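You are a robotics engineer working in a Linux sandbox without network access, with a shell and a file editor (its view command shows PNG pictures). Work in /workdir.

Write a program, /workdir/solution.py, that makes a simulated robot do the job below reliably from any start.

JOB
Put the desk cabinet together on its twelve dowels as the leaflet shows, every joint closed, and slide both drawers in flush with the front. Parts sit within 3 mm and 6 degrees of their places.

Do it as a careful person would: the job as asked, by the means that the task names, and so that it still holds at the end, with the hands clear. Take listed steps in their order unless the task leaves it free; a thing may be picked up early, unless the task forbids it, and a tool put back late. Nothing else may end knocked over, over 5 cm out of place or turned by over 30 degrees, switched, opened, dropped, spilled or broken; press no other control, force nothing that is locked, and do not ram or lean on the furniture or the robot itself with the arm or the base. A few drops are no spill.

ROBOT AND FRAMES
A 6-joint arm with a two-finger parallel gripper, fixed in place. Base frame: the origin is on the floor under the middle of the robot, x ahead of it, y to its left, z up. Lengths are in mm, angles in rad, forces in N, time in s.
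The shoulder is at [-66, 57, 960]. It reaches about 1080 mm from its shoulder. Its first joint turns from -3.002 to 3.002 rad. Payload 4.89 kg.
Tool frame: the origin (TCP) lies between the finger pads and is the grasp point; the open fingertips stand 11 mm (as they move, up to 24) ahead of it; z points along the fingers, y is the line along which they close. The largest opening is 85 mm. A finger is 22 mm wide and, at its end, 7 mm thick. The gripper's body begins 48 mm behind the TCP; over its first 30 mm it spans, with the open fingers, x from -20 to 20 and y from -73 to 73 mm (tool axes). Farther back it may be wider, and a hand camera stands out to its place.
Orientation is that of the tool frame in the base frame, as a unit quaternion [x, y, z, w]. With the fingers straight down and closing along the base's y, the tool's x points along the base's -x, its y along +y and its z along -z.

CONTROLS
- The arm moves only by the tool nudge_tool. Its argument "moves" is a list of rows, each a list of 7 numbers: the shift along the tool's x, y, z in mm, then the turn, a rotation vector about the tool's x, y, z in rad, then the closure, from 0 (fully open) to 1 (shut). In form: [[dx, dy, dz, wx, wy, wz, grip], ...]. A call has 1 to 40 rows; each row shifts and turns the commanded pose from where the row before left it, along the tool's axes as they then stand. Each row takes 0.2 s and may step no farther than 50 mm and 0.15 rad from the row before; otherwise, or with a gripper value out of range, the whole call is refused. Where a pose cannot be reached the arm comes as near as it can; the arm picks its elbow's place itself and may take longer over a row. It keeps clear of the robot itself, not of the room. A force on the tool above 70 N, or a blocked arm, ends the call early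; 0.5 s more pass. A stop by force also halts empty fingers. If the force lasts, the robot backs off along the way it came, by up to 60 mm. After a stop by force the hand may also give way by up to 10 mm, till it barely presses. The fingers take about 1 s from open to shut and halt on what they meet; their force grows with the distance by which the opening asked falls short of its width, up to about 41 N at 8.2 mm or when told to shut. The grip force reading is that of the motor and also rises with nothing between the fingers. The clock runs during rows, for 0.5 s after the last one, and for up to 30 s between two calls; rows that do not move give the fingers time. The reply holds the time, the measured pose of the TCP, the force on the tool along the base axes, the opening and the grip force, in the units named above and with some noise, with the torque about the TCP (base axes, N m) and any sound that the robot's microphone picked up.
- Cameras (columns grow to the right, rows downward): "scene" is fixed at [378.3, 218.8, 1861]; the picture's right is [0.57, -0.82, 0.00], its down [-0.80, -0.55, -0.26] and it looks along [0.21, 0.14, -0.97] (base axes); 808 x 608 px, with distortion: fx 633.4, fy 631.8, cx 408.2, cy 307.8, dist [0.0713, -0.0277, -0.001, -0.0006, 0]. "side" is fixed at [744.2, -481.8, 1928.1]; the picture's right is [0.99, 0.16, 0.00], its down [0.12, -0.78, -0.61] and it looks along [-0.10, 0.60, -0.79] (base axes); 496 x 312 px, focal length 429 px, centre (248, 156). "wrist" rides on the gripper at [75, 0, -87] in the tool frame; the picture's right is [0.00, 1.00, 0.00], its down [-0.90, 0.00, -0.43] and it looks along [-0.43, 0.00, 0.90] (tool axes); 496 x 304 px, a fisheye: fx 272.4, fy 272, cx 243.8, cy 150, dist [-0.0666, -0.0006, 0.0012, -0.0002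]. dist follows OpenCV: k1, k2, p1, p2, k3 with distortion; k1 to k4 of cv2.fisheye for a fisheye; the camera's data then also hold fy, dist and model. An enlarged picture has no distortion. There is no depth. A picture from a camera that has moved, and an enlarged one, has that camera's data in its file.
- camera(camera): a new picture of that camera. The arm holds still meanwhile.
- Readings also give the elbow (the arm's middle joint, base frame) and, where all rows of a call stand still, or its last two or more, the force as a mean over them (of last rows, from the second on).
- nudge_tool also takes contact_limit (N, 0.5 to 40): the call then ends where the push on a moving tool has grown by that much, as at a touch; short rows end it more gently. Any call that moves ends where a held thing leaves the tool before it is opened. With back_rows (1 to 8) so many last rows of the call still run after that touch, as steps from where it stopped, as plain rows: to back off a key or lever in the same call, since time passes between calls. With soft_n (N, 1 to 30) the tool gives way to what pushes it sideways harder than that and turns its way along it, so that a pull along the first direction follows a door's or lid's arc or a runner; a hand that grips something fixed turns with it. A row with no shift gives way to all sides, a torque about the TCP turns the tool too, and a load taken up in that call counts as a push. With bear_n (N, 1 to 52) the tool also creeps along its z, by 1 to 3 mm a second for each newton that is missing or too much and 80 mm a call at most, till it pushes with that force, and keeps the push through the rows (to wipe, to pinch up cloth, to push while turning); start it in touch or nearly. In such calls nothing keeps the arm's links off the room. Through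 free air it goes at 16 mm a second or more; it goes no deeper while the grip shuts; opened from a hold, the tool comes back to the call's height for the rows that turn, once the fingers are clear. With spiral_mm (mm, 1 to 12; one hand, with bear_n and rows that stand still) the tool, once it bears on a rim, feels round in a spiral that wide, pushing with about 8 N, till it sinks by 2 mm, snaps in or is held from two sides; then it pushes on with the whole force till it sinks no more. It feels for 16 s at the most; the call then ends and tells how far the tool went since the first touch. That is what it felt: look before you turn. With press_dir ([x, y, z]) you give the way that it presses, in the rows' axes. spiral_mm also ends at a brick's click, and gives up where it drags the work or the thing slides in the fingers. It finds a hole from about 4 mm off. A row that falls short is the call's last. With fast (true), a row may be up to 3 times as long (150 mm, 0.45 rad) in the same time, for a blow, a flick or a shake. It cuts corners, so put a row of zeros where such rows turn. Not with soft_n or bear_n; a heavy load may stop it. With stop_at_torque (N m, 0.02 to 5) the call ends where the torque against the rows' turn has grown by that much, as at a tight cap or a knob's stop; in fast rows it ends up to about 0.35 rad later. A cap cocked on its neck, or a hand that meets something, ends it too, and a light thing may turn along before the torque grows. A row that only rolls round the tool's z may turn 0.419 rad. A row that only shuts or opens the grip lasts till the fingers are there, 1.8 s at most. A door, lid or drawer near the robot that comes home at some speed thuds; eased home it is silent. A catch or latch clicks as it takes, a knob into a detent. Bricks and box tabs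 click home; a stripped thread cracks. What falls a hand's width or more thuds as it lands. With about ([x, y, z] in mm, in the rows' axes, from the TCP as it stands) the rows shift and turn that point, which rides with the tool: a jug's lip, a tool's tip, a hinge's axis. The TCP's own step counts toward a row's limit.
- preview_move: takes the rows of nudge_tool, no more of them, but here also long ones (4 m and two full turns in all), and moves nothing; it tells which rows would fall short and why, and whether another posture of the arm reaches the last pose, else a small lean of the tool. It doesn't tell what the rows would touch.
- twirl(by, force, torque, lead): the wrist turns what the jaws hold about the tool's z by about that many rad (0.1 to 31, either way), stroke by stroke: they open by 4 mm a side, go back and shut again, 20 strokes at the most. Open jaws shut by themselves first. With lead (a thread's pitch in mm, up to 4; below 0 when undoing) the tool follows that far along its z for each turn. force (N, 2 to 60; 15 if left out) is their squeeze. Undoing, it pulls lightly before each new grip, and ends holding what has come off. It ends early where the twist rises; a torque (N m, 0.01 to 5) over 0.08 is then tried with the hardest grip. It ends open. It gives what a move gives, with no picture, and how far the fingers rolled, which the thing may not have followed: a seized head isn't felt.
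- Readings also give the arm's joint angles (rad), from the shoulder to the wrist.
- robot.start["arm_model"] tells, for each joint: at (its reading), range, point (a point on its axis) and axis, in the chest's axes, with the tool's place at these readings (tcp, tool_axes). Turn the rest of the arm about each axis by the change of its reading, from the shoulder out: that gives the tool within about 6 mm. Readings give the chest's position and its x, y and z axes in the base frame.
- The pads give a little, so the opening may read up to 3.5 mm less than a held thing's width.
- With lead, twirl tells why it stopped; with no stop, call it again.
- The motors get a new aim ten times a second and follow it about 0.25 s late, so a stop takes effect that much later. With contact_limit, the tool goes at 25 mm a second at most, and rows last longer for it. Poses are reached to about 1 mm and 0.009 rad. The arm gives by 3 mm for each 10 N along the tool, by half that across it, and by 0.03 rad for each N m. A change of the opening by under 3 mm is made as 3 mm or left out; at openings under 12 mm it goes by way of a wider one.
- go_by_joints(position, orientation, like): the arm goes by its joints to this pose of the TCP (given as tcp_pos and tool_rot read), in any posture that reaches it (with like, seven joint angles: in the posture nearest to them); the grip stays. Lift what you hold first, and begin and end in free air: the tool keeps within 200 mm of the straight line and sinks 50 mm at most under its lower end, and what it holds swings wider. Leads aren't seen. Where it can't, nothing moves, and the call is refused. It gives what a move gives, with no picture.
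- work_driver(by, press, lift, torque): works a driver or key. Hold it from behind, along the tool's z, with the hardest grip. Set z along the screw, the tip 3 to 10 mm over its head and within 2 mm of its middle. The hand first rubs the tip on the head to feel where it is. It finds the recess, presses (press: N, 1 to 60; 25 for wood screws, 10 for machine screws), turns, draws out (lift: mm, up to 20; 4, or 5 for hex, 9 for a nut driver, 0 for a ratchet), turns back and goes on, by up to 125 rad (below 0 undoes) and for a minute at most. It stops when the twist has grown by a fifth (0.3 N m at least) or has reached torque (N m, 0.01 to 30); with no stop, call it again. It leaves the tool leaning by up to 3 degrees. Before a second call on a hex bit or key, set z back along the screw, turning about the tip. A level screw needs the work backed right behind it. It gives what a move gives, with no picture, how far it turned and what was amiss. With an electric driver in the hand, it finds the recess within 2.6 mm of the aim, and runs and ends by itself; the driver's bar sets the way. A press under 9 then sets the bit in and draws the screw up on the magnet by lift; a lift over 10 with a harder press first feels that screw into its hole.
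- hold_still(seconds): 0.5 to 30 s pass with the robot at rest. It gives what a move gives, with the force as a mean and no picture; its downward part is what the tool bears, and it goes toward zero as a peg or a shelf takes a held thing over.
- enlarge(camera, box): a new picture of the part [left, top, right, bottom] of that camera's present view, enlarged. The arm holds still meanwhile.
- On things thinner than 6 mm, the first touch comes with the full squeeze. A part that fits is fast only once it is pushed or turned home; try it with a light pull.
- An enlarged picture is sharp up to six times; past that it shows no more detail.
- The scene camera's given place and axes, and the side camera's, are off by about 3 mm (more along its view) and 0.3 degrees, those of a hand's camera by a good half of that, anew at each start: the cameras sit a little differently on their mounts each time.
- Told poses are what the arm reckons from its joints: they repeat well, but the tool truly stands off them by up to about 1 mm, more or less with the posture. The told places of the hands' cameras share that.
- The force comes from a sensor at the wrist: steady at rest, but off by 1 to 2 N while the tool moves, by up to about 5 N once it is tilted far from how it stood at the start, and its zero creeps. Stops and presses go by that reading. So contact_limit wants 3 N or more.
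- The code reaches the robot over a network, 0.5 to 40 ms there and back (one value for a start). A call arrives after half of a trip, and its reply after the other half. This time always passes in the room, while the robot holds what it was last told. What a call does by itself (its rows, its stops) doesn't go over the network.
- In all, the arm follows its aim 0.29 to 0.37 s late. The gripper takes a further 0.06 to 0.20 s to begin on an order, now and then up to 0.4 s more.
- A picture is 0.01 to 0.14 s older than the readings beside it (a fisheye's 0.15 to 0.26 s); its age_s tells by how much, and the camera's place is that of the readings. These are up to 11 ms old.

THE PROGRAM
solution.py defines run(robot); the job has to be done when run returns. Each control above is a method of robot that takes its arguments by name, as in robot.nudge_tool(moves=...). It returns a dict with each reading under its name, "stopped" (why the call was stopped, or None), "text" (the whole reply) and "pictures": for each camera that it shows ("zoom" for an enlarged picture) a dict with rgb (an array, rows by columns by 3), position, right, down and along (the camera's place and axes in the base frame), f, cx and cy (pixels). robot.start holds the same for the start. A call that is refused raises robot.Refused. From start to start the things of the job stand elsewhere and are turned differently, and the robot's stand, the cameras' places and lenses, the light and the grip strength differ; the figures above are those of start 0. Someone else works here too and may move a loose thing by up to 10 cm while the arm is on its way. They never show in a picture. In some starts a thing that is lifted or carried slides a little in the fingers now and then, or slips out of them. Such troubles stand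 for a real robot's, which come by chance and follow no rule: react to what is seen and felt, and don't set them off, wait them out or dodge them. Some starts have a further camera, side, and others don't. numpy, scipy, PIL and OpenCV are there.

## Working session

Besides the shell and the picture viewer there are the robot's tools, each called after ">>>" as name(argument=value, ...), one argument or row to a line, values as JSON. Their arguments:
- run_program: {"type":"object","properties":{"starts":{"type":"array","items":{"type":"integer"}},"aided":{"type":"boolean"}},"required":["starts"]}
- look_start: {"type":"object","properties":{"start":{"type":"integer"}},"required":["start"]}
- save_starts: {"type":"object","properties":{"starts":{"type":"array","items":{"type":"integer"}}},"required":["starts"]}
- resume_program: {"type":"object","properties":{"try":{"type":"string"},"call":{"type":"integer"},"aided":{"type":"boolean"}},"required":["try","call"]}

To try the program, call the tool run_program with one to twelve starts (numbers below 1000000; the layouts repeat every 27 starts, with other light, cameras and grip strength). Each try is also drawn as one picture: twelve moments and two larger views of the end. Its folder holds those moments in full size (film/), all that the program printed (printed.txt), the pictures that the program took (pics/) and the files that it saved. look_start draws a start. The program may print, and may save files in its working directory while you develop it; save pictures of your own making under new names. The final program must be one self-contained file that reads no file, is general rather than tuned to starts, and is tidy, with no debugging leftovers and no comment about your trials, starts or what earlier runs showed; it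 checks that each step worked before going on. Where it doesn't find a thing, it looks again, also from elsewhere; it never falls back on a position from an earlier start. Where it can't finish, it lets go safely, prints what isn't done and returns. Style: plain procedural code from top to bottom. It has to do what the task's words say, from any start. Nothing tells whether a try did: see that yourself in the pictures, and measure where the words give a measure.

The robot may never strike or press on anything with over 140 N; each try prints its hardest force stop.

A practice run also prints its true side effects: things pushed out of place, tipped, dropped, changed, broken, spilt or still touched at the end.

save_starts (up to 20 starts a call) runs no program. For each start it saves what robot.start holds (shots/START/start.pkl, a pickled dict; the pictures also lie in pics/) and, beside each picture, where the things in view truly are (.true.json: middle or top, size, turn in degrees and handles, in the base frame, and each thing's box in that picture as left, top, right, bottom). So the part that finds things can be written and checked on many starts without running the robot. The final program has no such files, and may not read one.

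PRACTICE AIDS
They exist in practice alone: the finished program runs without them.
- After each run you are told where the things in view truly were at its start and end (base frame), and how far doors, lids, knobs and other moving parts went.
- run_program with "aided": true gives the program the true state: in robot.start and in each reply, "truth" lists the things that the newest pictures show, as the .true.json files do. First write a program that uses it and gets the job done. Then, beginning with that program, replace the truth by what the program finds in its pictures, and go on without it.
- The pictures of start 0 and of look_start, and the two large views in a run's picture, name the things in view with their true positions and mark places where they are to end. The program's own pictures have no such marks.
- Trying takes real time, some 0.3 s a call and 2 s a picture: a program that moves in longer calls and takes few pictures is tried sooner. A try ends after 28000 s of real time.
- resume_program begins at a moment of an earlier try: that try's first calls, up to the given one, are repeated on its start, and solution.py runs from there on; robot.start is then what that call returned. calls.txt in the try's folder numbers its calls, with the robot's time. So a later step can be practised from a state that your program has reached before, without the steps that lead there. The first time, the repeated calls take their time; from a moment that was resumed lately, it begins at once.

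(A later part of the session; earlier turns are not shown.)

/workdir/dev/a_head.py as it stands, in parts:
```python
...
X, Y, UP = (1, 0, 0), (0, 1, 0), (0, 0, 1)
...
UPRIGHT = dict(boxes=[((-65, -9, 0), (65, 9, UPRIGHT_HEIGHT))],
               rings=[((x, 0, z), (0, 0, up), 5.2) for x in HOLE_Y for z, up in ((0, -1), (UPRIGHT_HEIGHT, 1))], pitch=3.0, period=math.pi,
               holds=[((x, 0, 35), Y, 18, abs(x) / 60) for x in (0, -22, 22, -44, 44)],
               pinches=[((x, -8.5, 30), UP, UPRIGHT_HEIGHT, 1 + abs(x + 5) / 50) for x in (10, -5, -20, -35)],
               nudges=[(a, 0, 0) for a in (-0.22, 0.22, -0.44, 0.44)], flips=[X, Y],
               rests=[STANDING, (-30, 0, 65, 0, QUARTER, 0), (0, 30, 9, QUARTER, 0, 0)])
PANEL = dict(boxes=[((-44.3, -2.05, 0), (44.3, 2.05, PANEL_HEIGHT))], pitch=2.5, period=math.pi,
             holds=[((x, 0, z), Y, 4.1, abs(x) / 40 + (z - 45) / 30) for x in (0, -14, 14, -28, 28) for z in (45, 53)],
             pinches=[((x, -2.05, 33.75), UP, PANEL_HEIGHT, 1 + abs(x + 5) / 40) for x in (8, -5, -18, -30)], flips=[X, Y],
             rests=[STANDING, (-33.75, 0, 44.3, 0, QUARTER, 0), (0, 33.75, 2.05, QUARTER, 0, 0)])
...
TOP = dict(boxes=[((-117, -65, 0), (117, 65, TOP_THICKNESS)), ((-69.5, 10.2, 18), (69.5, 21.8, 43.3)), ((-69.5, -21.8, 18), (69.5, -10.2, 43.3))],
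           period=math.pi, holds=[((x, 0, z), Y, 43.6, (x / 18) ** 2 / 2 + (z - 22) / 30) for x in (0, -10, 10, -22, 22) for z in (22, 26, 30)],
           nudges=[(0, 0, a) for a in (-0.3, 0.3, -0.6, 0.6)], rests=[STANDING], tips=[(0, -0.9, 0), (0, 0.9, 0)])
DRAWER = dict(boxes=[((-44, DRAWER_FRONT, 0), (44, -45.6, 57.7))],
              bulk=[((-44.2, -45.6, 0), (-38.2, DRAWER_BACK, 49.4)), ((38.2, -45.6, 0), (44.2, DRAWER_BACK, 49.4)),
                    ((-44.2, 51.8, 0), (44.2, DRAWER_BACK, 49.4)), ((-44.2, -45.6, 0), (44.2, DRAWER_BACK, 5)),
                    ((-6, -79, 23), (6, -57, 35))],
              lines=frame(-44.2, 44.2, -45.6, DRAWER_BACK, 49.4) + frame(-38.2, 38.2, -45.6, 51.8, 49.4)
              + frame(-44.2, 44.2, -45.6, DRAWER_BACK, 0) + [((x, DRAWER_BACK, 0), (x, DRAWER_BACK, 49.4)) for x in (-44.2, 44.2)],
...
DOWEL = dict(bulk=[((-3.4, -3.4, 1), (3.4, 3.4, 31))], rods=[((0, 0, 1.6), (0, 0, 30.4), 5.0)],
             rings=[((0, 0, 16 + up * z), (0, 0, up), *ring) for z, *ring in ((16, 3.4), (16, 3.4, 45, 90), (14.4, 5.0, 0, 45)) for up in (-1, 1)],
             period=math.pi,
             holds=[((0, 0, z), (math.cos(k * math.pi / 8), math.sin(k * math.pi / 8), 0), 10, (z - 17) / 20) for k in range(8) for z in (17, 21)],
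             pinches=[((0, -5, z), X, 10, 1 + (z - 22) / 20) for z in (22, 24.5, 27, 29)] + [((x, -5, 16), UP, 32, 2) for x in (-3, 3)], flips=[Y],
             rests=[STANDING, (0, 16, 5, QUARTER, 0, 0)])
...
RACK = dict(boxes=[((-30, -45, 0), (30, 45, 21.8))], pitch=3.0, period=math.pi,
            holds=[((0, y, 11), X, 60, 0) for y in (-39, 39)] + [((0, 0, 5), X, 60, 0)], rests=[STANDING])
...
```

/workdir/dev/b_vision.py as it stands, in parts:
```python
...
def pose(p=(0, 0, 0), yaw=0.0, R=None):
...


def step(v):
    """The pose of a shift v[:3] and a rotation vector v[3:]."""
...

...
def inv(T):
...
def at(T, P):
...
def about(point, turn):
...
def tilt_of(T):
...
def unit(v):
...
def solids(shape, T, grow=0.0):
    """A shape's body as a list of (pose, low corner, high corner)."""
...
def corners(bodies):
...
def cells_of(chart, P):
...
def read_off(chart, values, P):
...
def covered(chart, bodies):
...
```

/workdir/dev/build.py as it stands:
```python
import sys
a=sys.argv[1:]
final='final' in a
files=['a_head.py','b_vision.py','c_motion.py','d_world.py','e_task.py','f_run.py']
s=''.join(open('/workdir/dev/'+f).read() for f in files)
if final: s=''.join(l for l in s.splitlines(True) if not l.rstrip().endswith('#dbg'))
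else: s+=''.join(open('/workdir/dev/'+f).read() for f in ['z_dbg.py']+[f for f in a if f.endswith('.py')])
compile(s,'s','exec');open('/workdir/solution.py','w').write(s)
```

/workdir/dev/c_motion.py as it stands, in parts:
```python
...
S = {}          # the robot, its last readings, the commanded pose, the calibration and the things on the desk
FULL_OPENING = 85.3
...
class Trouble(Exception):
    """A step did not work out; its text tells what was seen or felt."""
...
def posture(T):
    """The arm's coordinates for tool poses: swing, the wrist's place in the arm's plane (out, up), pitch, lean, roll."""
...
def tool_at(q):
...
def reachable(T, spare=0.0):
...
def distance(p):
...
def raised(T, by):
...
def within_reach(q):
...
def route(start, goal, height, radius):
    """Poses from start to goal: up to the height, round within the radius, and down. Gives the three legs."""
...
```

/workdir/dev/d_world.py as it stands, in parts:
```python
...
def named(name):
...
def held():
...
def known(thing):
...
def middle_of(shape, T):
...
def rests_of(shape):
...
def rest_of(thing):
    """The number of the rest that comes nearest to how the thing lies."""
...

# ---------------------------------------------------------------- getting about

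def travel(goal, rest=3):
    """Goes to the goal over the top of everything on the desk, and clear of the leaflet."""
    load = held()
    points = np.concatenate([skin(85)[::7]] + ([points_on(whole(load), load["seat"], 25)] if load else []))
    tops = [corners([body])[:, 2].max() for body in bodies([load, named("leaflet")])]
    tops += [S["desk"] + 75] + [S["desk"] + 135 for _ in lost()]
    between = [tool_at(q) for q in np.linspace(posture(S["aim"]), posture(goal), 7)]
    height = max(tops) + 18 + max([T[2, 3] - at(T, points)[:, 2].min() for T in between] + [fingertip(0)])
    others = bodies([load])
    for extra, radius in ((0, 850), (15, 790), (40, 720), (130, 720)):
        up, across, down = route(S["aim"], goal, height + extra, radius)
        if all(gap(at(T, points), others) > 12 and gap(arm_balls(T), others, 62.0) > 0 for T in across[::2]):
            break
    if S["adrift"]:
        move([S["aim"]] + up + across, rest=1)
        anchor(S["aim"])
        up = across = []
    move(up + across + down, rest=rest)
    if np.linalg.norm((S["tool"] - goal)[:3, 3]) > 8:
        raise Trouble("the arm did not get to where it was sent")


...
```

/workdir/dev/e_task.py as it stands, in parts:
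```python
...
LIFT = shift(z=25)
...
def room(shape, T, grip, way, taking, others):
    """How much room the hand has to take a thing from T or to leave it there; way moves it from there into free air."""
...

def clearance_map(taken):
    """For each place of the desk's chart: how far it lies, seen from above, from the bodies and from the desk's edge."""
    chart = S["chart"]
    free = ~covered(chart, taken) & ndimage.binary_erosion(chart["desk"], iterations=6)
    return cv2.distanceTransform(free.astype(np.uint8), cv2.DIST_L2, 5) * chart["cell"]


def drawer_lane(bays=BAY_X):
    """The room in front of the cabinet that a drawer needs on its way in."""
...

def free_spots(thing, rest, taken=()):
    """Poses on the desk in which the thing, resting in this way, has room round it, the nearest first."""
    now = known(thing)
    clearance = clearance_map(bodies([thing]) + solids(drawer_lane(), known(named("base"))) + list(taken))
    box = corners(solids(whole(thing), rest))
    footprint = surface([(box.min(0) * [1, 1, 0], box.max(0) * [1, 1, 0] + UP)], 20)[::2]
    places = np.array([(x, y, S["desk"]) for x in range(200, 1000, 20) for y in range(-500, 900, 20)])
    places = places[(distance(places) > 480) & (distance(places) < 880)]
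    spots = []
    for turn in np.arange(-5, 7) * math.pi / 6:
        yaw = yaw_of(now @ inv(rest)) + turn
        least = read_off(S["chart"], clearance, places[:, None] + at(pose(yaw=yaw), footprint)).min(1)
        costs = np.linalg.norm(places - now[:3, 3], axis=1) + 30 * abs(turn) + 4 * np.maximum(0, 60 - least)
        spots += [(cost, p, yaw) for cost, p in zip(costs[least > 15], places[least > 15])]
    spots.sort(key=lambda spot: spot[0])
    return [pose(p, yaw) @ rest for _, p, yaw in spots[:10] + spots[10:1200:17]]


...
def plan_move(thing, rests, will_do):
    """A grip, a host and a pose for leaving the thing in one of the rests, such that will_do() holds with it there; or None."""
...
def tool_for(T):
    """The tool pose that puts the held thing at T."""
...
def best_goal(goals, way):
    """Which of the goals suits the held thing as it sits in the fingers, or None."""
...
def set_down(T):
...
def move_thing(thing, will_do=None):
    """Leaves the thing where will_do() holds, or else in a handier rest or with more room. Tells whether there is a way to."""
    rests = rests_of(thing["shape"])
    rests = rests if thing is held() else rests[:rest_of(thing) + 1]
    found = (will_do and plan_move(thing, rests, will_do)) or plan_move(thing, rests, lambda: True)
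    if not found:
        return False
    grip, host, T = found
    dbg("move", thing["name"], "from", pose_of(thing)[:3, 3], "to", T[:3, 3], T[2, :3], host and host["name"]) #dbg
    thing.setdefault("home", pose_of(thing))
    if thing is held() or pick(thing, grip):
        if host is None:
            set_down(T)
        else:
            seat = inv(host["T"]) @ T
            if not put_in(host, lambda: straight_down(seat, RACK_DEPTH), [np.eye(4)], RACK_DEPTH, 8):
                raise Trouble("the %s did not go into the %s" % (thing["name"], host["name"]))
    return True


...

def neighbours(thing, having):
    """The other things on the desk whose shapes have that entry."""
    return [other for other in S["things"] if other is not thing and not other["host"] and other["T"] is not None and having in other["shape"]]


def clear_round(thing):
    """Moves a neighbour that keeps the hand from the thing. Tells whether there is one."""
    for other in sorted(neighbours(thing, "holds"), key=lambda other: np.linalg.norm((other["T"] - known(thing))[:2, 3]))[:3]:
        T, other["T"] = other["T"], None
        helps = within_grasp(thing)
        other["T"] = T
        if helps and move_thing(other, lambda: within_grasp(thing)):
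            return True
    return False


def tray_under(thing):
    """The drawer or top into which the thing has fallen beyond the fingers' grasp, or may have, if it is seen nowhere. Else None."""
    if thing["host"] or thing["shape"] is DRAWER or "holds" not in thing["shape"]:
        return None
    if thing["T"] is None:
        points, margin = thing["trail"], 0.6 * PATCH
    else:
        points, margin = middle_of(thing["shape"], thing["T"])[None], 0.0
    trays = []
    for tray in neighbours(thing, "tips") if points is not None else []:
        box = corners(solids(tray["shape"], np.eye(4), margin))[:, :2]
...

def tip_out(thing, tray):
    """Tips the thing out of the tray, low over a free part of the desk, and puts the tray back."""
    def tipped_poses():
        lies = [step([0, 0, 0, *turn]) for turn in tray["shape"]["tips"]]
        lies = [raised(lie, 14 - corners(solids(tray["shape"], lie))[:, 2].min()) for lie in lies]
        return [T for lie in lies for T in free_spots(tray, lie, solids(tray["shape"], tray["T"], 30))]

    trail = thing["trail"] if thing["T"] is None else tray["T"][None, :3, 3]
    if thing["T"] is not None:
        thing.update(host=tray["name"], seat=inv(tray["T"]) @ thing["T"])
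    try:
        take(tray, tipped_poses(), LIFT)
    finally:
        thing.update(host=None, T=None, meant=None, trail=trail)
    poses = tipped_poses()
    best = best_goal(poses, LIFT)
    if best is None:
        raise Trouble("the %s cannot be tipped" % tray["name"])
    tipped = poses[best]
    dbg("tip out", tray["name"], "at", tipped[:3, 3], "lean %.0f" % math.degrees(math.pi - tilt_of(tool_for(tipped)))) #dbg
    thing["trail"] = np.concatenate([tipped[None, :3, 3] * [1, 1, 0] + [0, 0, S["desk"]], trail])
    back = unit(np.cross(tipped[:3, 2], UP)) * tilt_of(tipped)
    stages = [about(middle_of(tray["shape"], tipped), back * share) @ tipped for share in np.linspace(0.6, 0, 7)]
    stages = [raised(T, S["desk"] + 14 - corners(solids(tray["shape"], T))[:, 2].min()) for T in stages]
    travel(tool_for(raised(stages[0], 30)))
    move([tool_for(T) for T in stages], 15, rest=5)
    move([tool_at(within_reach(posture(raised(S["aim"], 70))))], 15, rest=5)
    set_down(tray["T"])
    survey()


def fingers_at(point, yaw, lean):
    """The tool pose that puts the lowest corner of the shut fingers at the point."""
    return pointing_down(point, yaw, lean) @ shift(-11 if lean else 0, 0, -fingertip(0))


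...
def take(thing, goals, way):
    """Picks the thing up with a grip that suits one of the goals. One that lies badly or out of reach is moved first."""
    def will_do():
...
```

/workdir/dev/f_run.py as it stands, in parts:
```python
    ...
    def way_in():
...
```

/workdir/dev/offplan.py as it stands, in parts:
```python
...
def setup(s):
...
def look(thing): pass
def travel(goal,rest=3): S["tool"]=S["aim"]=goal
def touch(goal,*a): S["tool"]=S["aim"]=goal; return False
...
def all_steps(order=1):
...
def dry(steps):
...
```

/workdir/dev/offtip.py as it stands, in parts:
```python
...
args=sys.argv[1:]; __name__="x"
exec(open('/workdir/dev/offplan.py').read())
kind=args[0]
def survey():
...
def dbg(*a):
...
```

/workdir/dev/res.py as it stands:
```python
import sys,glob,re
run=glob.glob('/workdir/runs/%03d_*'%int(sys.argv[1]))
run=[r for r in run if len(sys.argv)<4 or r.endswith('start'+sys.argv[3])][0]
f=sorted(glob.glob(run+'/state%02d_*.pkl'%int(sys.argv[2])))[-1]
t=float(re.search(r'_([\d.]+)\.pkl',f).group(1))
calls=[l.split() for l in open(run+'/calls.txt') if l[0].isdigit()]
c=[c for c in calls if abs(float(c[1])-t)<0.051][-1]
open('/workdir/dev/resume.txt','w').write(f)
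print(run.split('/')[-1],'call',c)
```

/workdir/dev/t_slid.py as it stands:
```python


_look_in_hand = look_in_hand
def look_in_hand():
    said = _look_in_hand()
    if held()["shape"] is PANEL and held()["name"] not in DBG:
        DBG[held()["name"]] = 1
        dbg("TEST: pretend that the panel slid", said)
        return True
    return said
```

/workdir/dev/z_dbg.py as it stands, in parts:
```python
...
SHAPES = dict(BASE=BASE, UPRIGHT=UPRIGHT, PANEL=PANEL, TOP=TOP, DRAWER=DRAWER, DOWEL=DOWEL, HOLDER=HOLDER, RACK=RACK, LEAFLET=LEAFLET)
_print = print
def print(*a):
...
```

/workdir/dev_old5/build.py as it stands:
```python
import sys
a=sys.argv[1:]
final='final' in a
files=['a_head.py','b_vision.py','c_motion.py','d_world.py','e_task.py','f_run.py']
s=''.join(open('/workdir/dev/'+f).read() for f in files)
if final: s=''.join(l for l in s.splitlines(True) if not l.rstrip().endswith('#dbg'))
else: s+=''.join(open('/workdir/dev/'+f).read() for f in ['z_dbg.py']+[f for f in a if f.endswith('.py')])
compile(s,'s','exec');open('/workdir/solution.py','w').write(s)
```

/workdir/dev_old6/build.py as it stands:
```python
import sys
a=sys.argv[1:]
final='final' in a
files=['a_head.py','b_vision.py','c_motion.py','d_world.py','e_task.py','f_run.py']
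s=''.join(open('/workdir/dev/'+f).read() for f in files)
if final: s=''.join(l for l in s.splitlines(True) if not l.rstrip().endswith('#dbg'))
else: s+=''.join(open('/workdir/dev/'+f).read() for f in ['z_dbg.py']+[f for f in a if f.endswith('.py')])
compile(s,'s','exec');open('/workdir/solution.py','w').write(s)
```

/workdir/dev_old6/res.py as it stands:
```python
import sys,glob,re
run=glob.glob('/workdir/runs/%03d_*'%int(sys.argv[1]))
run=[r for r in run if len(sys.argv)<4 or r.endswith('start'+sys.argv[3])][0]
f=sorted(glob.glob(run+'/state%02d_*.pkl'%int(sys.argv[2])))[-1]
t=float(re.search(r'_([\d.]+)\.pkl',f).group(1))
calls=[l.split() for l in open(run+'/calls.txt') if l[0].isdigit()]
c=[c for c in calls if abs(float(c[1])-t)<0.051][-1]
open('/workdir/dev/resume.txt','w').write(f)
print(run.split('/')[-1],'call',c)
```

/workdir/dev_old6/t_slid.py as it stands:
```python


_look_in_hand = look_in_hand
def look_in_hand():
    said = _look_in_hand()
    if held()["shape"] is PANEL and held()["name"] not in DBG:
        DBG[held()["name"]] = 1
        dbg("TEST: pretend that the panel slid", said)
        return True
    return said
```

View /workdir/pics/a.png

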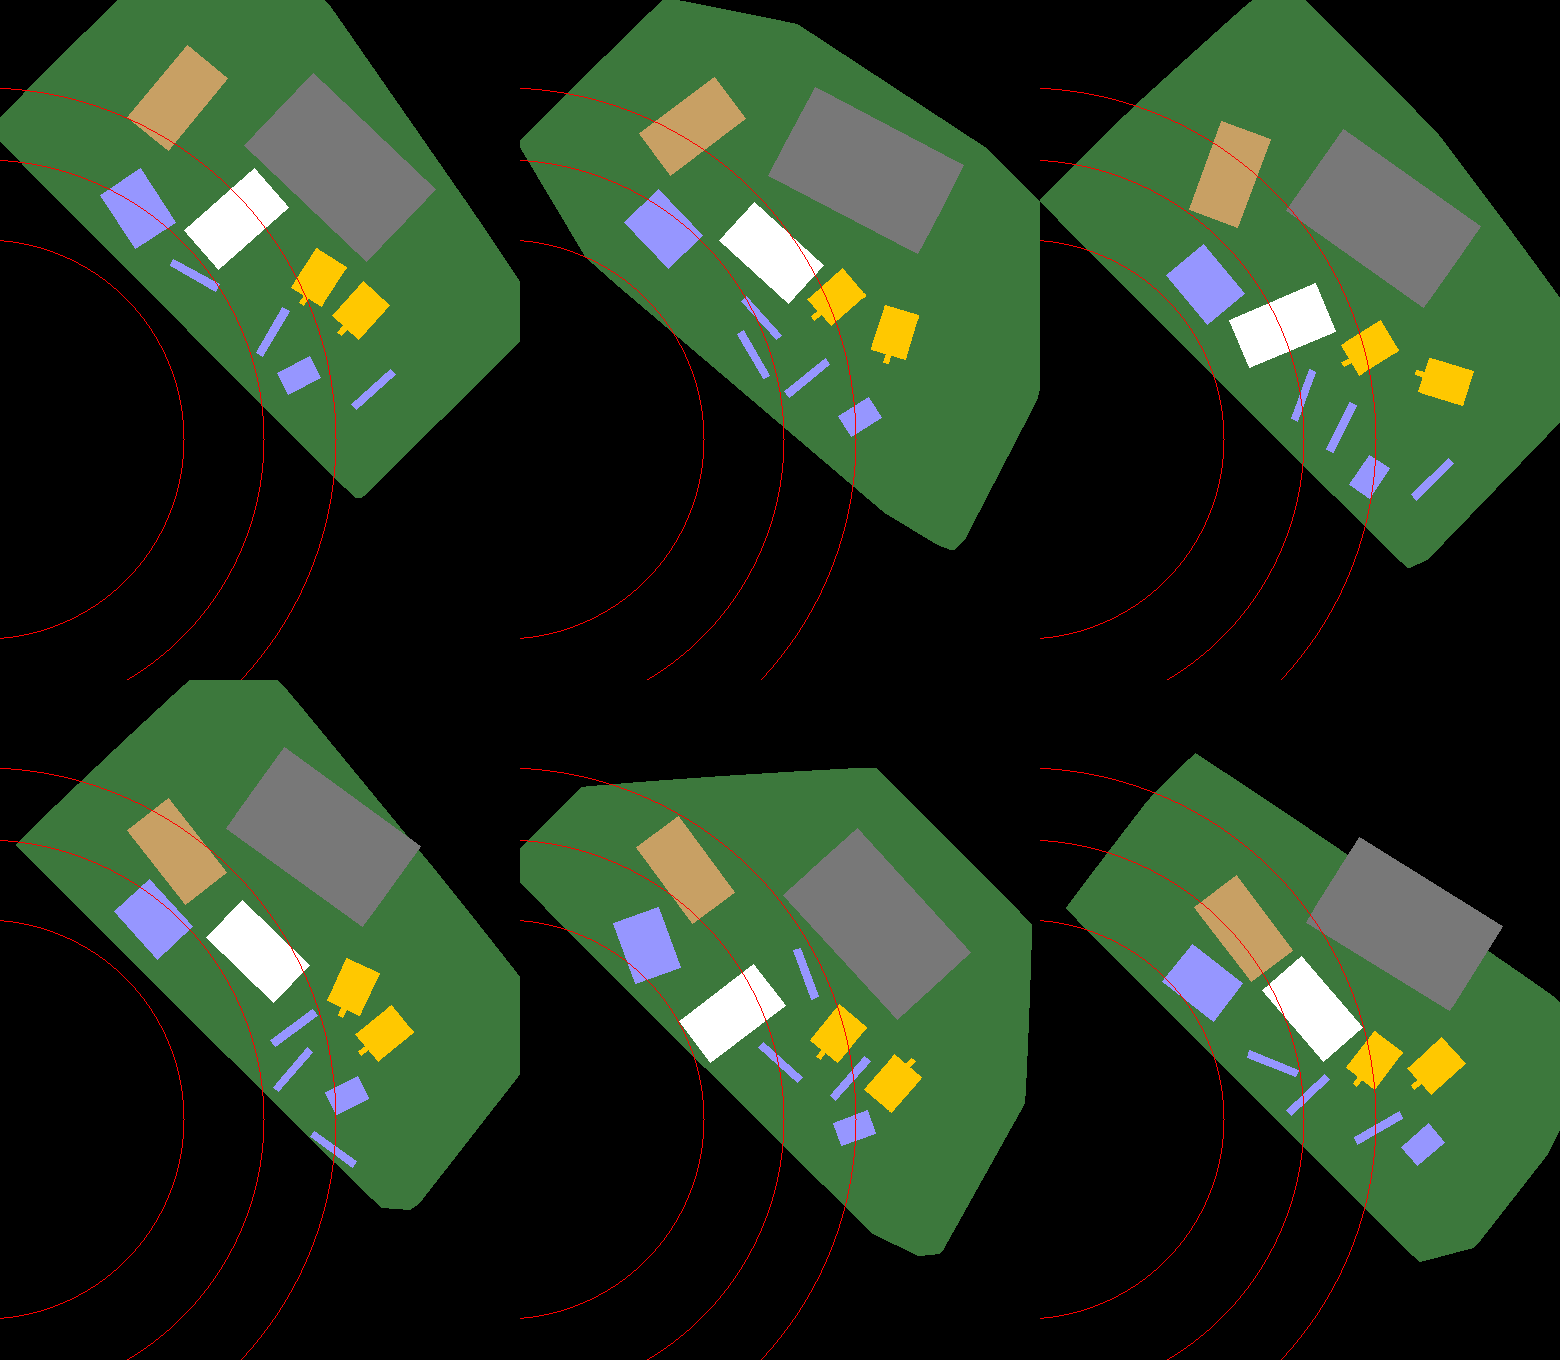

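```bash
cd /workdir && python3 - <<'EOF'
def sub(path, old, new):
    s=open(path).read()
    assert s.count(old)==1,(path,old,s.count(old))
    open(path,'w').write(s.replace(old,new))
sub('dev/e_task.py','''        return [T for lie in lies for T in free_spots(tray, lie, solids(tray["shape"], tray["T"], 30))]
''','''        poses = [T for lie in lies for T in free_spots(tray, lie, solids(tray["shape"], tray["T"], 30), 60)]
        return sorted(poses, key=lambda T: np.linalg.norm((T - tray["T"])[:2, 3]))
''')
sub('dev/e_task.py','''    poses = tipped_poses()
    best = best_goal(poses, LIFT)
    if best is None:
        raise Trouble("the %s cannot be tipped" % tray["name"])
    tipped = poses[best]
''','''    tipped = next((T for T in tipped_poses() if best_goal([T], LIFT) is not None), None)
    if tipped is None:
        raise Trouble("the %s cannot be tipped" % tray["name"])
''')
sub('dev/e_task.py','''def free_spots(thing, rest, taken=()):''','''def free_spots(thing, rest, taken=(), rim=15):''')
sub('dev/e_task.py''','''known(named("base"))) + list(taken))''','''known(named("base"))) + list(taken), rim)''')
sub('dev/e_task.py','''def clearance_map(taken):
    """For each place of the desk's chart: how far it lies, seen from above, from the bodies and from the desk's edge."""
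    chart = S["chart"]
    free = ~covered(chart, taken) & ndimage.binary_erosion(chart["desk"], iterations=6)
    return cv2.distanceTransform(free.astype(np.uint8), cv2.DIST_L2, 5) * chart["cell"]


''','')
sub('dev/d_world.py','''# ---------------------------------------------------------------- getting about

def travel(goal, rest=3):
    """Goes to the goal over the top of everything on the desk, and clear of the leaflet."""''','''def neighbours(thing, having):
    """The other things on the desk whose shapes have that entry."""
    return [other for other in S["things"] if other is not thing and not other["host"] and other["T"] is not None and having in other["shape"]]


def clearance_map(taken, rim=15):
    """For each place of the desk's chart: how far it lies, seen from above, from the bodies and from a rim along the desk's edge."""
    chart = S["chart"]
    free = ~covered(chart, taken) & ndimage.binary_erosion(chart["desk"], iterations=round(rim / chart["cell"]))
    return cv2.distanceTransform(free.astype(np.uint8), cv2.DIST_L2, 5) * chart["cell"]


# ---------------------------------------------------------------- getting about

def ways_round(goal, height):
    """Routes to the goal, from the handiest on. A load goes over the desk, and round open drawers, as far as it can."""
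    low = [route(S["aim"], goal, height + extra, radius) for extra, radius in ((0, 850), (0, 820), (15, 790), (15, 760), (40, 720))]
    if held():
        drawers = [body for other in neighbours(held(), "tips") if other["shape"] is DRAWER for body in solids(DRAWER, other["T"], 10)]
        clearance = clearance_map(drawers, 40)
        low.sort(key=lambda legs: sum(max(0, 30 - read_off(S["chart"], clearance, T[:3, 3])) for T in legs[1]) // 30)
    return low + [route(S["aim"], goal, height + 130, 720)]


def travel(goal, rest=3):
    """Goes to the goal over the top of everything on the desk, and clear of the leaflet."""''')
sub('dev/d_world.py','''    for extra, radius in ((0, 850), (15, 790), (40, 720), (130, 720)):
        up, across, down = route(S["aim"], goal, height + extra, radius)
''','''    for up, across, down in ways_round(goal, height):
''')
sub('dev/e_task.py','''def neighbours(thing, having):
    """The other things on the desk whose shapes have that entry."""
    return [other for other in S["things"] if other is not thing and not other["host"] and other["T"] is not None and having in other["shape"]]


''','')
EOF
cat > /tmp/rr.py <<'EOF'
import sys
__name__="x"
src=open('/workdir/dev/offplan.py').read().replace('def travel(goal,rest=3): S["tool"]=S["aim"]=goal','')
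exec(src)
ims=[]
def move(poses,*a,**k):
    if held() and len(poses)>3: paths.append((held()["name"],np.array([S["aim"][:3,3]]+[T[:3,3] for T in poses])))
    S["tool"]=S["aim"]=poses[-1]; return True
_pick=pick
def pick(thing,grip,lift=25):
    r=_pick(thing,grip,lift); S["aim"]=raised(S["tool"],25); S["adrift"]=False; return r
_put=put_in
def put_in(host,way_in,turns,depth,force,beside=(),aside=0):
    ps=[[host["T"]@s@t for s in way_in()] for t in turns]
    k=best_goal([p[-1] for p in ps],ps[0][0]@inv(ps[0][-1]))
    travel(tool_for(ps[k][0]))
    return _put(host,way_in,turns,depth,force)
for s in (0,1,2,5,8,13):
    setup(s); out=[]; paths=[]
    ch=S["chart"]; im=np.zeros(ch["desk"].shape+(3,),np.uint8); im[ch["desk"]]=(60,120,60)
    for t in S["things"]:
        if not t["host"]:
            im[covered(ch,solids(t["shape"],t["T"]))]=dict(base=(255,255,255),leaflet=(120,120,120),top=(200,160,100)).get(t["name"],(255,200,0) if "drawer" in t["name"] else (150,150,255))
    t0=time.time(); dry(all_steps(1)[:20]); _print(time.time()-t0)
    for n,p in paths: cv2.polylines(im,[cells_of(ch,p)],False,(255,0,0) if "panel" in n else (0,0,0),1)
    ims.append(im[::-1][80:560,:480])
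cv2.imwrite('/workdir/pics/a.png',np.concatenate([np.concatenate(ims[:3],1),np.concatenate(ims[3:],1)])[...,::-1])
EOF
python3 dev/build.py && cd dev && (timeout 500 python3 offtip.py panel 0 1 2 3 4 5 6 7 8 9 10 11 12 13 > /tmp/a.txt 2>&1 & python3 /tmp/rr.py; timeout 500 python3 offtip.py top 0 1 2 3 4 5  > /tmp/b.txt 2>&1; wait; cat /tmp/a.txt /tmp/b.txt | cut -c1-300)
```

```text
7.693987846374512
6.039809226989746
5.650446176528931
7.760063409805298
6.4392523765563965
8.282962083816528
panel 0 drawer 1 3s [r929] drawer 1(0 r8) -> desk r868 rest0 lean 0; drawer 1(60 r5) TIP [380. 760. 820.] lean 57 reach True gap 49 -> desk r868 rest0 lean 60; p2(50p r5) -> rack lean 40; p2(60 r4) -> base lean 30;
panel 0 drawer 2 3s [r994] drawer 2(20 r8) -> desk r861 rest0 lean 20; drawer 2(60 r5) TIP [580. 700. 820.] lean 57 reach True gap 6 -> desk r861 rest0 lean 60; p2(50p r5) -> rack lean 40; p2(60 r4) -> base lean 30;
panel 1 drawer 1 47s [r1012] drawer 1(60 r5) TIP [900. 180. 820.] lean 57 reach True gap 31 -> desk r1012 rest0 lean 60; rack(0 r7) -> desk r738 rest0 lean 0; p2(10p r5) -> desk r878 rest2 lean 10; p2(10p r5) -> desk r878 rest2 lean 10; p2(10p r5) -> desk r878 rest2 lean 10; p2(10p r5) -> desk r878 
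   TROUBLE fit_panel (-54.0,) no way was found to take the back panel 2
panel 1 drawer 2 5s [r903] drawer 2(0 r8) -> desk r867 rest0 lean 0; drawer 2(60 r5) TIP [620. 620. 820.] lean 57 reach True gap 24 -> desk r867 rest0 lean 60; rack(0 r7) -> desk r789 rest0 lean 0; p2(50p r5) -> rack lean 40; p2(50 r4) -> base lean 40; [5s]
panel 2 drawer 1 12s [r894] drawer 1(0 r8) -> desk r861 rest0 lean 0; drawer 1(60 r5) TIP [680. 400. 820.] lean 57 reach True gap 13 -> desk r861 rest0 lean 60; rack(0 r7) -> desk r600 rest0 lean 0; p2(20p r5) -> desk r793 rest2 lean 20; p2(50p r5) -> rack lean 40; p2(50 r4) -> base lean 40; [12s]
panel 2 drawer 2 3s [r1064] drawer 2(40 r4) -> desk r820 rest0 lean 40; drawer 2(60 r5) TIP [700. 420. 820.] lean 57 reach True gap 10 -> desk r820 rest0 lean 60; rack(0 r7) -> desk r608 rest0 lean 0; p2(50p r5) -> rack lean 40; p2(50 r4) -> base lean 40;
panel 3 drawer 1 4s [r949] drawer 1(0 r8) -> desk r855 rest0 lean 0; drawer 1(60 r5) TIP [340. 720. 820.] lean 57 reach True gap 71 -> desk r855 rest0 lean 60; rack(0 r8) -> desk r708 rest0 lean 0; p2(50p r5) -> rack lean 40; p2(50 r4) -> base lean 40; [4s]
panel 3 drawer 2 3s [r990] drawer 2(60 r5) TIP [380. 680. 820.] lean 57 reach True gap 50 -> desk r990 rest0 lean 60; rack(0 r8) -> desk r789 rest0 lean 0; p2(60p r4) -> rack lean 30; p2(60 r4) -> base lean 30;
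panel 4 drawer 1 5s [r911] drawer 1(0 r8) -> desk r877 rest0 lean 0; drawer 1(60 r5) TIP [700. 220. 820.] lean 57 reach True gap 31 -> desk r877 rest0 lean 60; p2(40p r5) -> rack lean 50; p2(50 r4) -> base lean 40; [5s]
panel 4 drawer 2 3s [r777] drawer 2(60 r5) TIP [320. 740. 820.] lean 57 reach True gap 67 -> desk r777 rest0 lean 60; p2(50p r8) -> rack lean 40; p2(50 r4) -> base lean 40;
panel 5 drawer 1 6s [r980] drawer 1(10 r8) -> desk r854 rest0 lean 10; drawer 1(60 r5) TIP [400. 640. 820.] lean 57 reach True gap 49 -> desk r854 rest0 lean 60; rack(10 r8) -> desk r769 rest0 lean 10; p2(60p r4) -> rack lean 30; p2(50 r4) -> base lean 40; [6s]
panel 5 drawer 2 5s [r1023] drawer 2(20 r7) -> desk r825 rest0 lean 20; drawer 2(60 r5) TIP [400. 620. 820.] lean 57 reach True gap 49 -> desk r825 rest0 lean 60; rack(0 r7) -> desk r791 rest0 lean 0; p2(50p r4) -> rack lean 40; p2(50 r4) -> base lean 40; [5s]
panel 6 drawer 1 6s [r1046] drawer 1(40 r7) -> desk r877 rest0 lean 40; drawer 1(60 r3) TIP [480. 680. 820.] lean 57 reach True gap 49 -> desk r877 rest0 lean 60; rack(0 r7) -> desk r672 rest0 lean 0; p2(30p r5) -> rack lean 60; p2(50 r4) -> base lean 40; [6s]
panel 6 drawer 2 5s [r902] drawer 2(0 r8) -> desk r877 rest0 lean 0; drawer 2(60 r5) TIP [480. 620. 820.] lean 57 reach True gap 33 -> desk r877 rest0 lean 60; rack(0 r7) -> desk r735 rest0 lean 0; p2(40p r5) -> rack lean 50; p2(50 r4) -> base lean 40; [5s]
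panel 7 drawer 1 3s [r1048] drawer 1(30 r6) -> desk r809 rest0 lean 30; drawer 1(60 r5) TIP [420. 600. 820.] lean 57 reach True gap 49 -> desk r809 rest0 lean 60; rack(20 r8) -> desk r702 rest0 lean 20; p2(40p r5) -> rack lean 50; p2(50 r4) -> base lean 40;
panel 7 drawer 2 4s [r962] drawer 2(10 r8) -> desk r879 rest0 lean 10; drawer 2(60 r5) TIP [420. 600. 820.] lean 57 reach True gap 31 -> desk r879 rest0 lean 60; rack(20 r8) -> desk r781 rest0 lean 20; p2(50p r5) -> rack lean 40; p2(50 r4) -> base lean 40;
panel 8 drawer 1 5s [r976] drawer 1(10 r3) -> desk r844 rest0 lean 10; drawer 1(60 r3) TIP [320. 580. 820.] lean 57 reach True gap 8 -> desk r844 rest0 lean 60; rack(50 r3) -> desk r765 rest0 lean 50; p2(50p r8) -> rack lean 40; p2(50 r4) -> base lean 40; [5s]
panel 8 drawer 2 5s [r862] drawer 2(0 r8) -> desk r879 rest0 lean 0; drawer 2(60 r5) TIP [680. 460. 820.] lean 57 reach True gap 29 -> desk r879 rest0 lean 60; rack(0 r8) -> desk r800 rest0 lean 0; p2(40p r5) -> rack lean 50; p2(50 r4) -> base lean 40; [5s]
panel 9 drawer 1 60s [r968] drawer 1(20 r8) -> desk r757 rest0 lean 20; drawer 1(60 r5) TIP [700. 600. 820.] lean 57 reach False gap 46 -> desk r757 rest0 lean 60; rack(0 r7) -> desk r600 rest0 lean 0; p2(0p r6) -> desk r901 rest2 lean 0; p2(0p r6) -> desk r901 rest2 lean 0; p2(0p r6) -> desk r901 r
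   TROUBLE fit_panel (-54.0,) no way was found to take the back panel 2
panel 9 drawer 2 3s [r915] drawer 2(60 r4) TIP [800. 220. 820.] lean 57 reach True gap 18 -> desk r915 rest0 lean 60; rack(0 r8) -> desk r784 rest0 lean 0; p2(30p r5) -> rack lean 60; p2(50 r4) -> base lean 40;
panel 10 drawer 1 2s [r1023] drawer 1(30 r8) -> desk r690 rest0 lean 30; drawer 1(60 r5) TIP [840.  80. 820.] lean 57 reach True gap 49 -> desk r690 rest0 lean 60; p2(40p r5) -> rack lean 50; p2(50 r4) -> base lean 40;
panel 10 drawer 2 4s [r869] drawer 2(0 r8) -> desk r836 rest0 lean 0; drawer 2(60 r5) TIP [700. 240. 820.] lean 57 reach True gap 31 -> desk r836 rest0 lean 60; p2(40p r5) -> rack lean 50; p2(50 r4) -> base lean 40;
panel 11 drawer 1 3s [r993] drawer 1(30 r8) -> desk r864 rest0 lean 30; drawer 1(60 r4) TIP [820.  80. 820.] lean 57 reach True gap 31 -> desk r864 rest0 lean 60; rack(0 r7) -> desk r651 rest0 lean 0; p2(30p r5) -> rack lean 60; p2(50 r4) -> base lean 40;
panel 11 drawer 2 2s [r860] drawer 2(60 r5) TIP [320. 600. 820.] lean 57 reach True gap 49 -> desk r860 rest0 lean 60; rack(0 r7) -> desk r781 rest0 lean 0; p2(50p r8) -> rack lean 40; p2(50 r4) -> base lean 40;
panel 12 drawer 1 5s [r919] drawer 1(0 r8) -> desk r841 rest0 lean 0; drawer 1(60 r5) TIP [720. 380. 820.] lean 57 reach True gap 49 -> desk r841 rest0 lean 60; rack(10 r5) -> desk r769 rest0 lean 10; p2(50p r3) -> rack lean 40; p2(50 r4) -> base lean 40; [5s]
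panel 12 drawer 2 3s [r1048] drawer 2(30 r4) -> desk r860 rest0 lean 30; drawer 2(60 r5) TIP [720. 400. 820.] lean 57 reach True gap 49 -> desk r860 rest0 lean 60; rack(10 r5) -> desk r797 rest0 lean 10; p2(50p r4) -> rack lean 40; p2(50 r4) -> base lean 40;
panel 13 drawer 1 3s [r1039] drawer 1(30 r4) -> desk r840 rest0 lean 30; drawer 1(60 r5) TIP [420. 480. 820.] lean 57 reach True gap 49 -> desk r840 rest0 lean 60; rack(20 r7) -> desk r722 rest0 lean 20; p2(50p r5) -> rack lean 40; p2(50 r4) -> base lean 40;
panel 13 drawer 2 3s [r887] drawer 2(0 r8) -> desk r844 rest0 lean 0; drawer 2(60 r5) TIP [420. 500. 820.] lean 57 reach True gap 49 -> desk r844 rest0 lean 60; rack(20 r8) -> desk r782 rest0 lean 20; p2(50p r5) -> rack lean 40; p2(50 r4) -> base lean 40;
top 0 top 1s [r981] top(30 r7) TIP [320. 740. 846.] lean 22 reach True gap 76 -> desk r981 rest0 lean 30; d11(60p r3) -> base lean 30;
top 1 top 1s [r914] top(30 r7) TIP [320. 680. 846.] lean 22 reach True gap 76 -> desk r914 rest0 lean 30; d11(60p r3) -> base lean 30;
top 2 top 1s [r838] top(30 r7) TIP [380. 660. 846.] lean 22 reach True gap 76 -> desk r838 rest0 lean 30; d9(50p r3) -> base lean 40;
top 3 top 1s [r865] top(30 r7) TIP [340. 720. 846.] lean 22 reach True gap 76 -> desk r865 rest0 lean 30; d10(60p r3) -> base lean 30;
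Traceback (most recent call last):
  File "/workdir/dev/offtip.py", line 29, in <module>
    t0=time.time(); dry([st[k]]); _print(kind,s,dn,"%.0fs"%(time.time()-t0)," ".join(out),flush=True)
                    ~~~^^^^^^^^^
  File "<string>", line 54, in dry
  File "/workdir/solution.py", line 1779, in fit_dowel
    insert(dowel, lambda: straight_down(seat(9), 9), turns, 9, 16, [upright_at(x)] if upper else [])
    ~~~~~~^^^^^^^^^^^^^^^^^^^^^^^^^^^^^^^^^^^^^^^^^^^^^^^^^^^^^^^^^^^^^^^^^^^^^^^^^^^^^^^^^^^^^^^^^^
  File "/workdir/solution.py", line 1748, in insert
    take(thing, [path[-1] @ turn for turn in turns], path[0] @ inv(path[-1]))
    ~~~~^^^^^^^^^^^^^^^^^^^^^^^^^^^^^^^^^^^^^^^^^^^^^^^^^^^^^^^^^^^^^^^^^^^^^
  File "/workdir/solution.py", line 1681, in take
    tip_out(thing, tray)
    ~~~~~~~^^^^^^^^^^^^^
  File "/workdir/solution.py", line 1592, in tip_out
    take(tray, tipped_poses(), LIFT)
    ~~~~^^^^^^^^^^^^^^^^^^^^^^^^^^^^
  File "/workdir/solution.py", line 1677, in take
    grip = None if tray or thing is held() else will_do()
                                                ~~~~~~~^^
  File "/workdir/solution.py", line 1670, in will_do
    return plan(thing, goals, way)
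  File "/workdir/solution.py", line 1294, in plan
    costs = costs[:, None] + 1.5 * strain(np.array(goals)[None] @ np.array([grip["hold"] for grip in grips])[:, None])
                                          ~~~~~~~~~~~~~~~~~~~~~~^~~~~~~~~~~~~~~~~~~~~~~~~~~~~~~~~~~~~~~~~~~~~~~~~~~~~
ValueError: matmul: Input operand 1 has a mismatch in its core dimension 0, with gufunc signature (n?,k),(k,m?)->(n?,m?) (size 4 is different from 0)
```

View /workdir/pics/a.png

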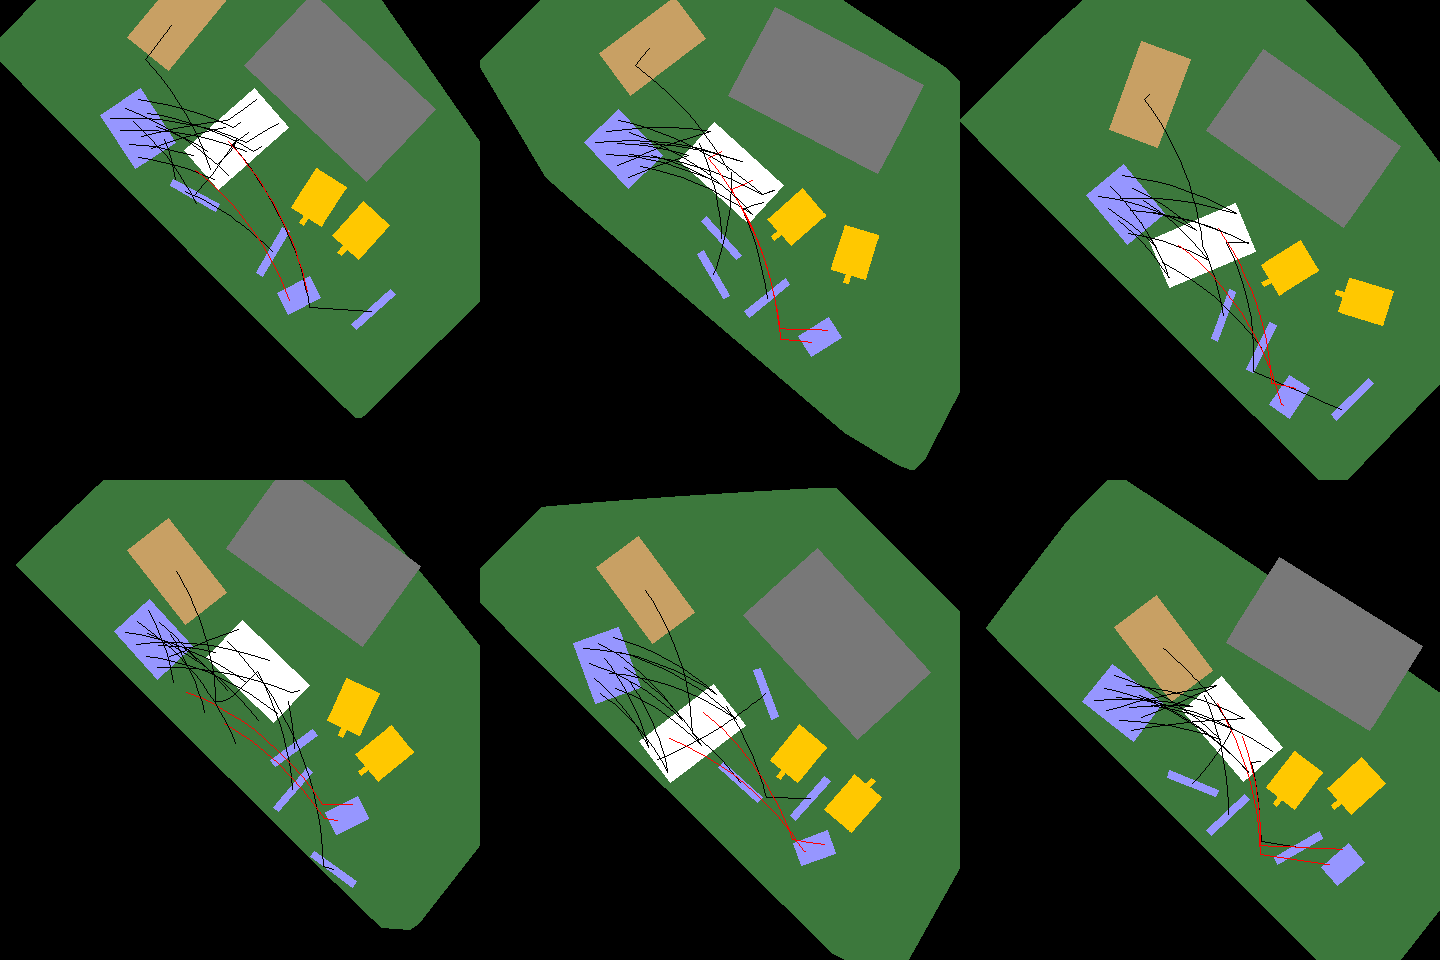

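```bash
cd /workdir && python3 - <<'EOF'
def sub(path, old, new):
    s=open(path).read()
    assert s.count(old)==1,(path,old,s.count(old))
    open(path,'w').write(s.replace(old,new))
sub('dev/e_task.py','''    """Leaves the thing where will_do() holds, or else in a handier rest or with more room. Tells whether there is a way to."""
    rests = rests_of(thing["shape"])
    rests = rests if thing is held() else rests[:rest_of(thing) + 1]
    found = (will_do and plan_move(thing, rests, will_do)) or plan_move(thing, rests, lambda: True)
''','''    """Leaves the thing where will_do() holds, or else in a handier rest or on the way to one. Tells whether there is a way to."""
    def to_handier_rest():
        return plan_move(thing, rests[:-1], lambda: True)

    rests = rests_of(thing["shape"])
    rests = rests if thing is held() else rests[:rest_of(thing) + 1]
    found = (will_do and plan_move(thing, rests, will_do)) or to_handier_rest()
    if not found and len(rests) > 1 and thing is not held():
        found = plan_move(thing, rests[-1:], to_handier_rest)
    found = found or plan_move(thing, rests[-1:], lambda: True)
''')
s=open('dev/e_task.py').read()
a=s.index('def tip_out('); b=s.index('def fingers_at(')
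s=s[:a]+'''def tip_out(thing, tray):
    """Tips the thing out of the tray, low over a free part of the desk, and puts the tray back."""
    def just_clear(T):
        return raised(T, S["desk"] + 14 - corners(solids(tray["shape"], T))[:, 2].min())

    def tipped_poses():
        lies = [raised(just_clear(step([0, 0, 0, *turn])), -S["desk"]) for turn in tray["shape"]["tips"]]
        spots = [[T for lie in lies for T in free_spots(tray, lie, solids(tray["shape"], tray["T"], 30), rim)] for rim in (60, 15)]
        return [T for poses in spots for T in sorted(poses, key=lambda T: np.linalg.norm((T - tray["T"])[:2, 3]))]

    def tipping(T):
        back = unit(np.cross(T[:3, 2], UP)) * tilt_of(T)
        return [tool_for(just_clear(about(middle_of(tray["shape"], T), back * share) @ T)) for share in np.linspace(0.6, 0, 7)]

    trail = thing["trail"] if thing["T"] is None else tray["T"][None, :3, 3]
    if thing["T"] is not None:
        thing.update(host=tray["name"], seat=inv(tray["T"]) @ thing["T"])
    try:
        take(tray, tipped_poses(), LIFT)
    finally:
        thing.update(host=None, T=None, meant=None, trail=trail)
    tipped = next((T for T in tipped_poses() if best_goal([T], LIFT) is not None and reachable(np.array(tipping(T))).all()), None)
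    if tipped is None:
        raise Trouble("the %s cannot be tipped" % tray["name"])
    dbg("tip out", tray["name"], "at", tipped[:3, 3], "lean %.0f" % math.degrees(math.pi - tilt_of(tool_for(tipped)))) #dbg
    thing["trail"] = np.concatenate([[np.r_[middle_of(tray["shape"], tipped)[:2], S["desk"]]], trail])
    travel(tool_at(within_reach(posture(raised(tipping(tipped)[0], 30)))))
    move(tipping(tipped), 15, rest=5)
    move([tool_at(within_reach(posture(raised(S["aim"], 70))))], 15, rest=5)
    set_down(tray["T"])
    survey()


'''+s[b:]
open('dev/e_task.py','w').write(s)
EOF
cat > dev/t_drop.py <<'EOF'


# practice harness: opens the fingers on the way, to exercise the recovery
import sys as _sys
DROP = dict(rng=None, count={}, odds=dict(DOWEL=0.16, UPRIGHT=0.4, PANEL=0.55, TOP=0.3, DRAWER=0.3, RACK=0.1), into_drawer=False, only=None)
exec(open("/workdir/dev/drop_cfg.py").read())
_rows_along = rows_along


def rows_along(poses, stride):
    rows = _rows_along(poses, stride)
    thing = held()
    if not thing or _sys._getframe(2).f_code.co_name != "travel" or _sys._getframe(3).f_code.co_name not in ("put_in", "start_drawer", "set_down") or len(rows) < 6:
        return rows
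    if DROP["rng"] is None:
        DROP["rng"] = np.random.default_rng(int(S["overview"]["f"][0] * 1000) + DROP.get("seed", 0))
    rng, kind = DROP["rng"], next(n for n, s in SHAPES.items() if s is thing["shape"])
    if DROP["count"].get(thing["name"]) or rng.random() > DROP["odds"].get(kind, 0):
        return rows
    DROP["count"][thing["name"]] = 1
    k = int(rng.integers(2, len(rows) - 3))
    if DROP["into_drawer"]:
        drawer = min(neighbours(thing, "tips")[1:], key=lambda d: distance(d["T"][:3, 3]))
        goal = pose(at(drawer["T"], (rng.uniform(-12, 12), rng.uniform(-10, 15), 0)) - middle_of(thing["shape"], rows[-1][1] @ thing["seat"]) + [0, 0, 110]) @ rows[-1][1]
        goal = tool_at(within_reach(posture(goal)))
        rows = _rows_along(sum(route(S["aim"], goal, max(r[1][2, 3] for r in rows), 1000), []), stride)
        k = len(rows)
        rows += [([0.0] * 6 + [1.0], rows[-1][1])] * 4
    wide = max(0.0, round(1 - (thing["grip"]["width"] + 12) / FULL_OPENING, 3))
    rows = rows[:k] + [(r[:6] + [wide], T) for r, T in rows[k:k + 3]]
    rows += [([0.0] * 6 + [wide], rows[-1][1])] * 2 + [([0.0] * 6 + [1.0], rows[-1][1])] * 8
    print("TEST drop", thing["name"], "at", rows[k][1][:3, 3])
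    return rows
EOF
cat > dev/drop_cfg.py <<'EOF'
DROP.update(odds=dict(PANEL=1.0), into_drawer=True)
EOF
python3 dev/build.py && cd dev && (timeout 500 python3 offtip.py panel 1 2 9  > /tmp/a.txt 2>&1 & timeout 500 python3 offtip.py top 4 5 6 7  > /tmp/b.txt 2>&1; wait; cat /tmp/a.txt /tmp/b.txt | cut -c1-400)
```

```text
panel 1 drawer 1 8s [r1012] drawer 1(60 r5) TIP [900. 180. 820.] lean 57 reach True gap 31 -> desk r1012 rest0 lean 60; rack(0 r7) -> desk r718 rest0 lean 0; p2(0p r6) -> desk r889 rest2 lean 0; p2(40p r5) -> rack lean 50; p2(50 r4) -> base lean 40; [8s]
panel 1 drawer 2 4s [r903] drawer 2(0 r8) -> desk r867 rest0 lean 0; drawer 2(60 r5) TIP [620. 620. 820.] lean 57 reach True gap 24 -> desk r867 rest0 lean 60; rack(0 r7) -> desk r789 rest0 lean 0; p2(50p r5) -> rack lean 40; p2(50 r4) -> base lean 40; [4s]
panel 2 drawer 1 25s [r894] drawer 1(0 r8) -> desk r861 rest0 lean 0; drawer 1(60 r5) TIP [680. 400. 820.] lean 57 reach True gap 13 -> desk r861 rest0 lean 60; rack(0 r7) -> desk r583 rest0 lean 0; p2(0p r6) -> desk r806 rest2 lean 0; p2(60p r4) -> rack lean 30; p2(50 r4) -> base lean 40; [25s]
panel 2 drawer 2 4s [r1064] drawer 2(40 r4) -> desk r820 rest0 lean 40; drawer 2(60 r5) TIP [700. 420. 820.] lean 57 reach True gap 10 -> desk r820 rest0 lean 60; rack(0 r7) -> desk r608 rest0 lean 0; p2(50p r5) -> rack lean 40; p2(50 r4) -> base lean 40; [4s]
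panel 9 drawer 1 4s [r968] drawer 1(20 r8) -> desk r757 rest0 lean 20; drawer 1(60 r5) TIP [360. 680. 820.] lean 57 reach True gap 53 -> desk r757 rest0 lean 60; rack(0 r7) -> desk r597 rest0 lean 0; p2(50p r6) -> rack lean 40; p2(50 r4) -> base lean 40; [4s]
panel 9 drawer 2 9s [r915] drawer 2(60 r4) TIP [800. 220. 820.] lean 57 reach True gap 18 -> desk r915 rest0 lean 60; rack(0 r7) -> desk r782 rest0 lean 0; p2(0p r6) -> desk r738 rest2 lean 0; p2(40p r4) -> rack lean 50; p2(50 r4) -> base lean 40; [9s]
top 4 top 1s [r838] top(30 r7) TIP [300. 840. 846.] lean 22 reach True gap 80 -> desk r838 rest0 lean 30; d11(50p r4) -> base lean 40;
top 5 top 1s [r825] top(30 r7) TIP [340. 640. 846.] lean 22 reach True gap 76 -> desk r825 rest0 lean 30; d11(60p r3) -> base lean 30;
top 6 top 1s [r974] top(30 r7) TIP [400. 780. 846.] lean 22 reach True gap 76 -> desk r974 rest0 lean 30; d10(50p r3) -> base lean 40;
top 7 top 1s [r901] top(30 r7) TIP [360. 660. 846.] lean 22 reach True gap 76 -> desk r901 rest0 lean 30; d12(60p r3) -> base lean 30;
```

```bash
cd /workdir && python3 dev/build.py t_slid.py && python3 dev/res.py 23 12 13
```

```text
023_start13 call ['289', '515.1', 's', 'nudge_tool']
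```

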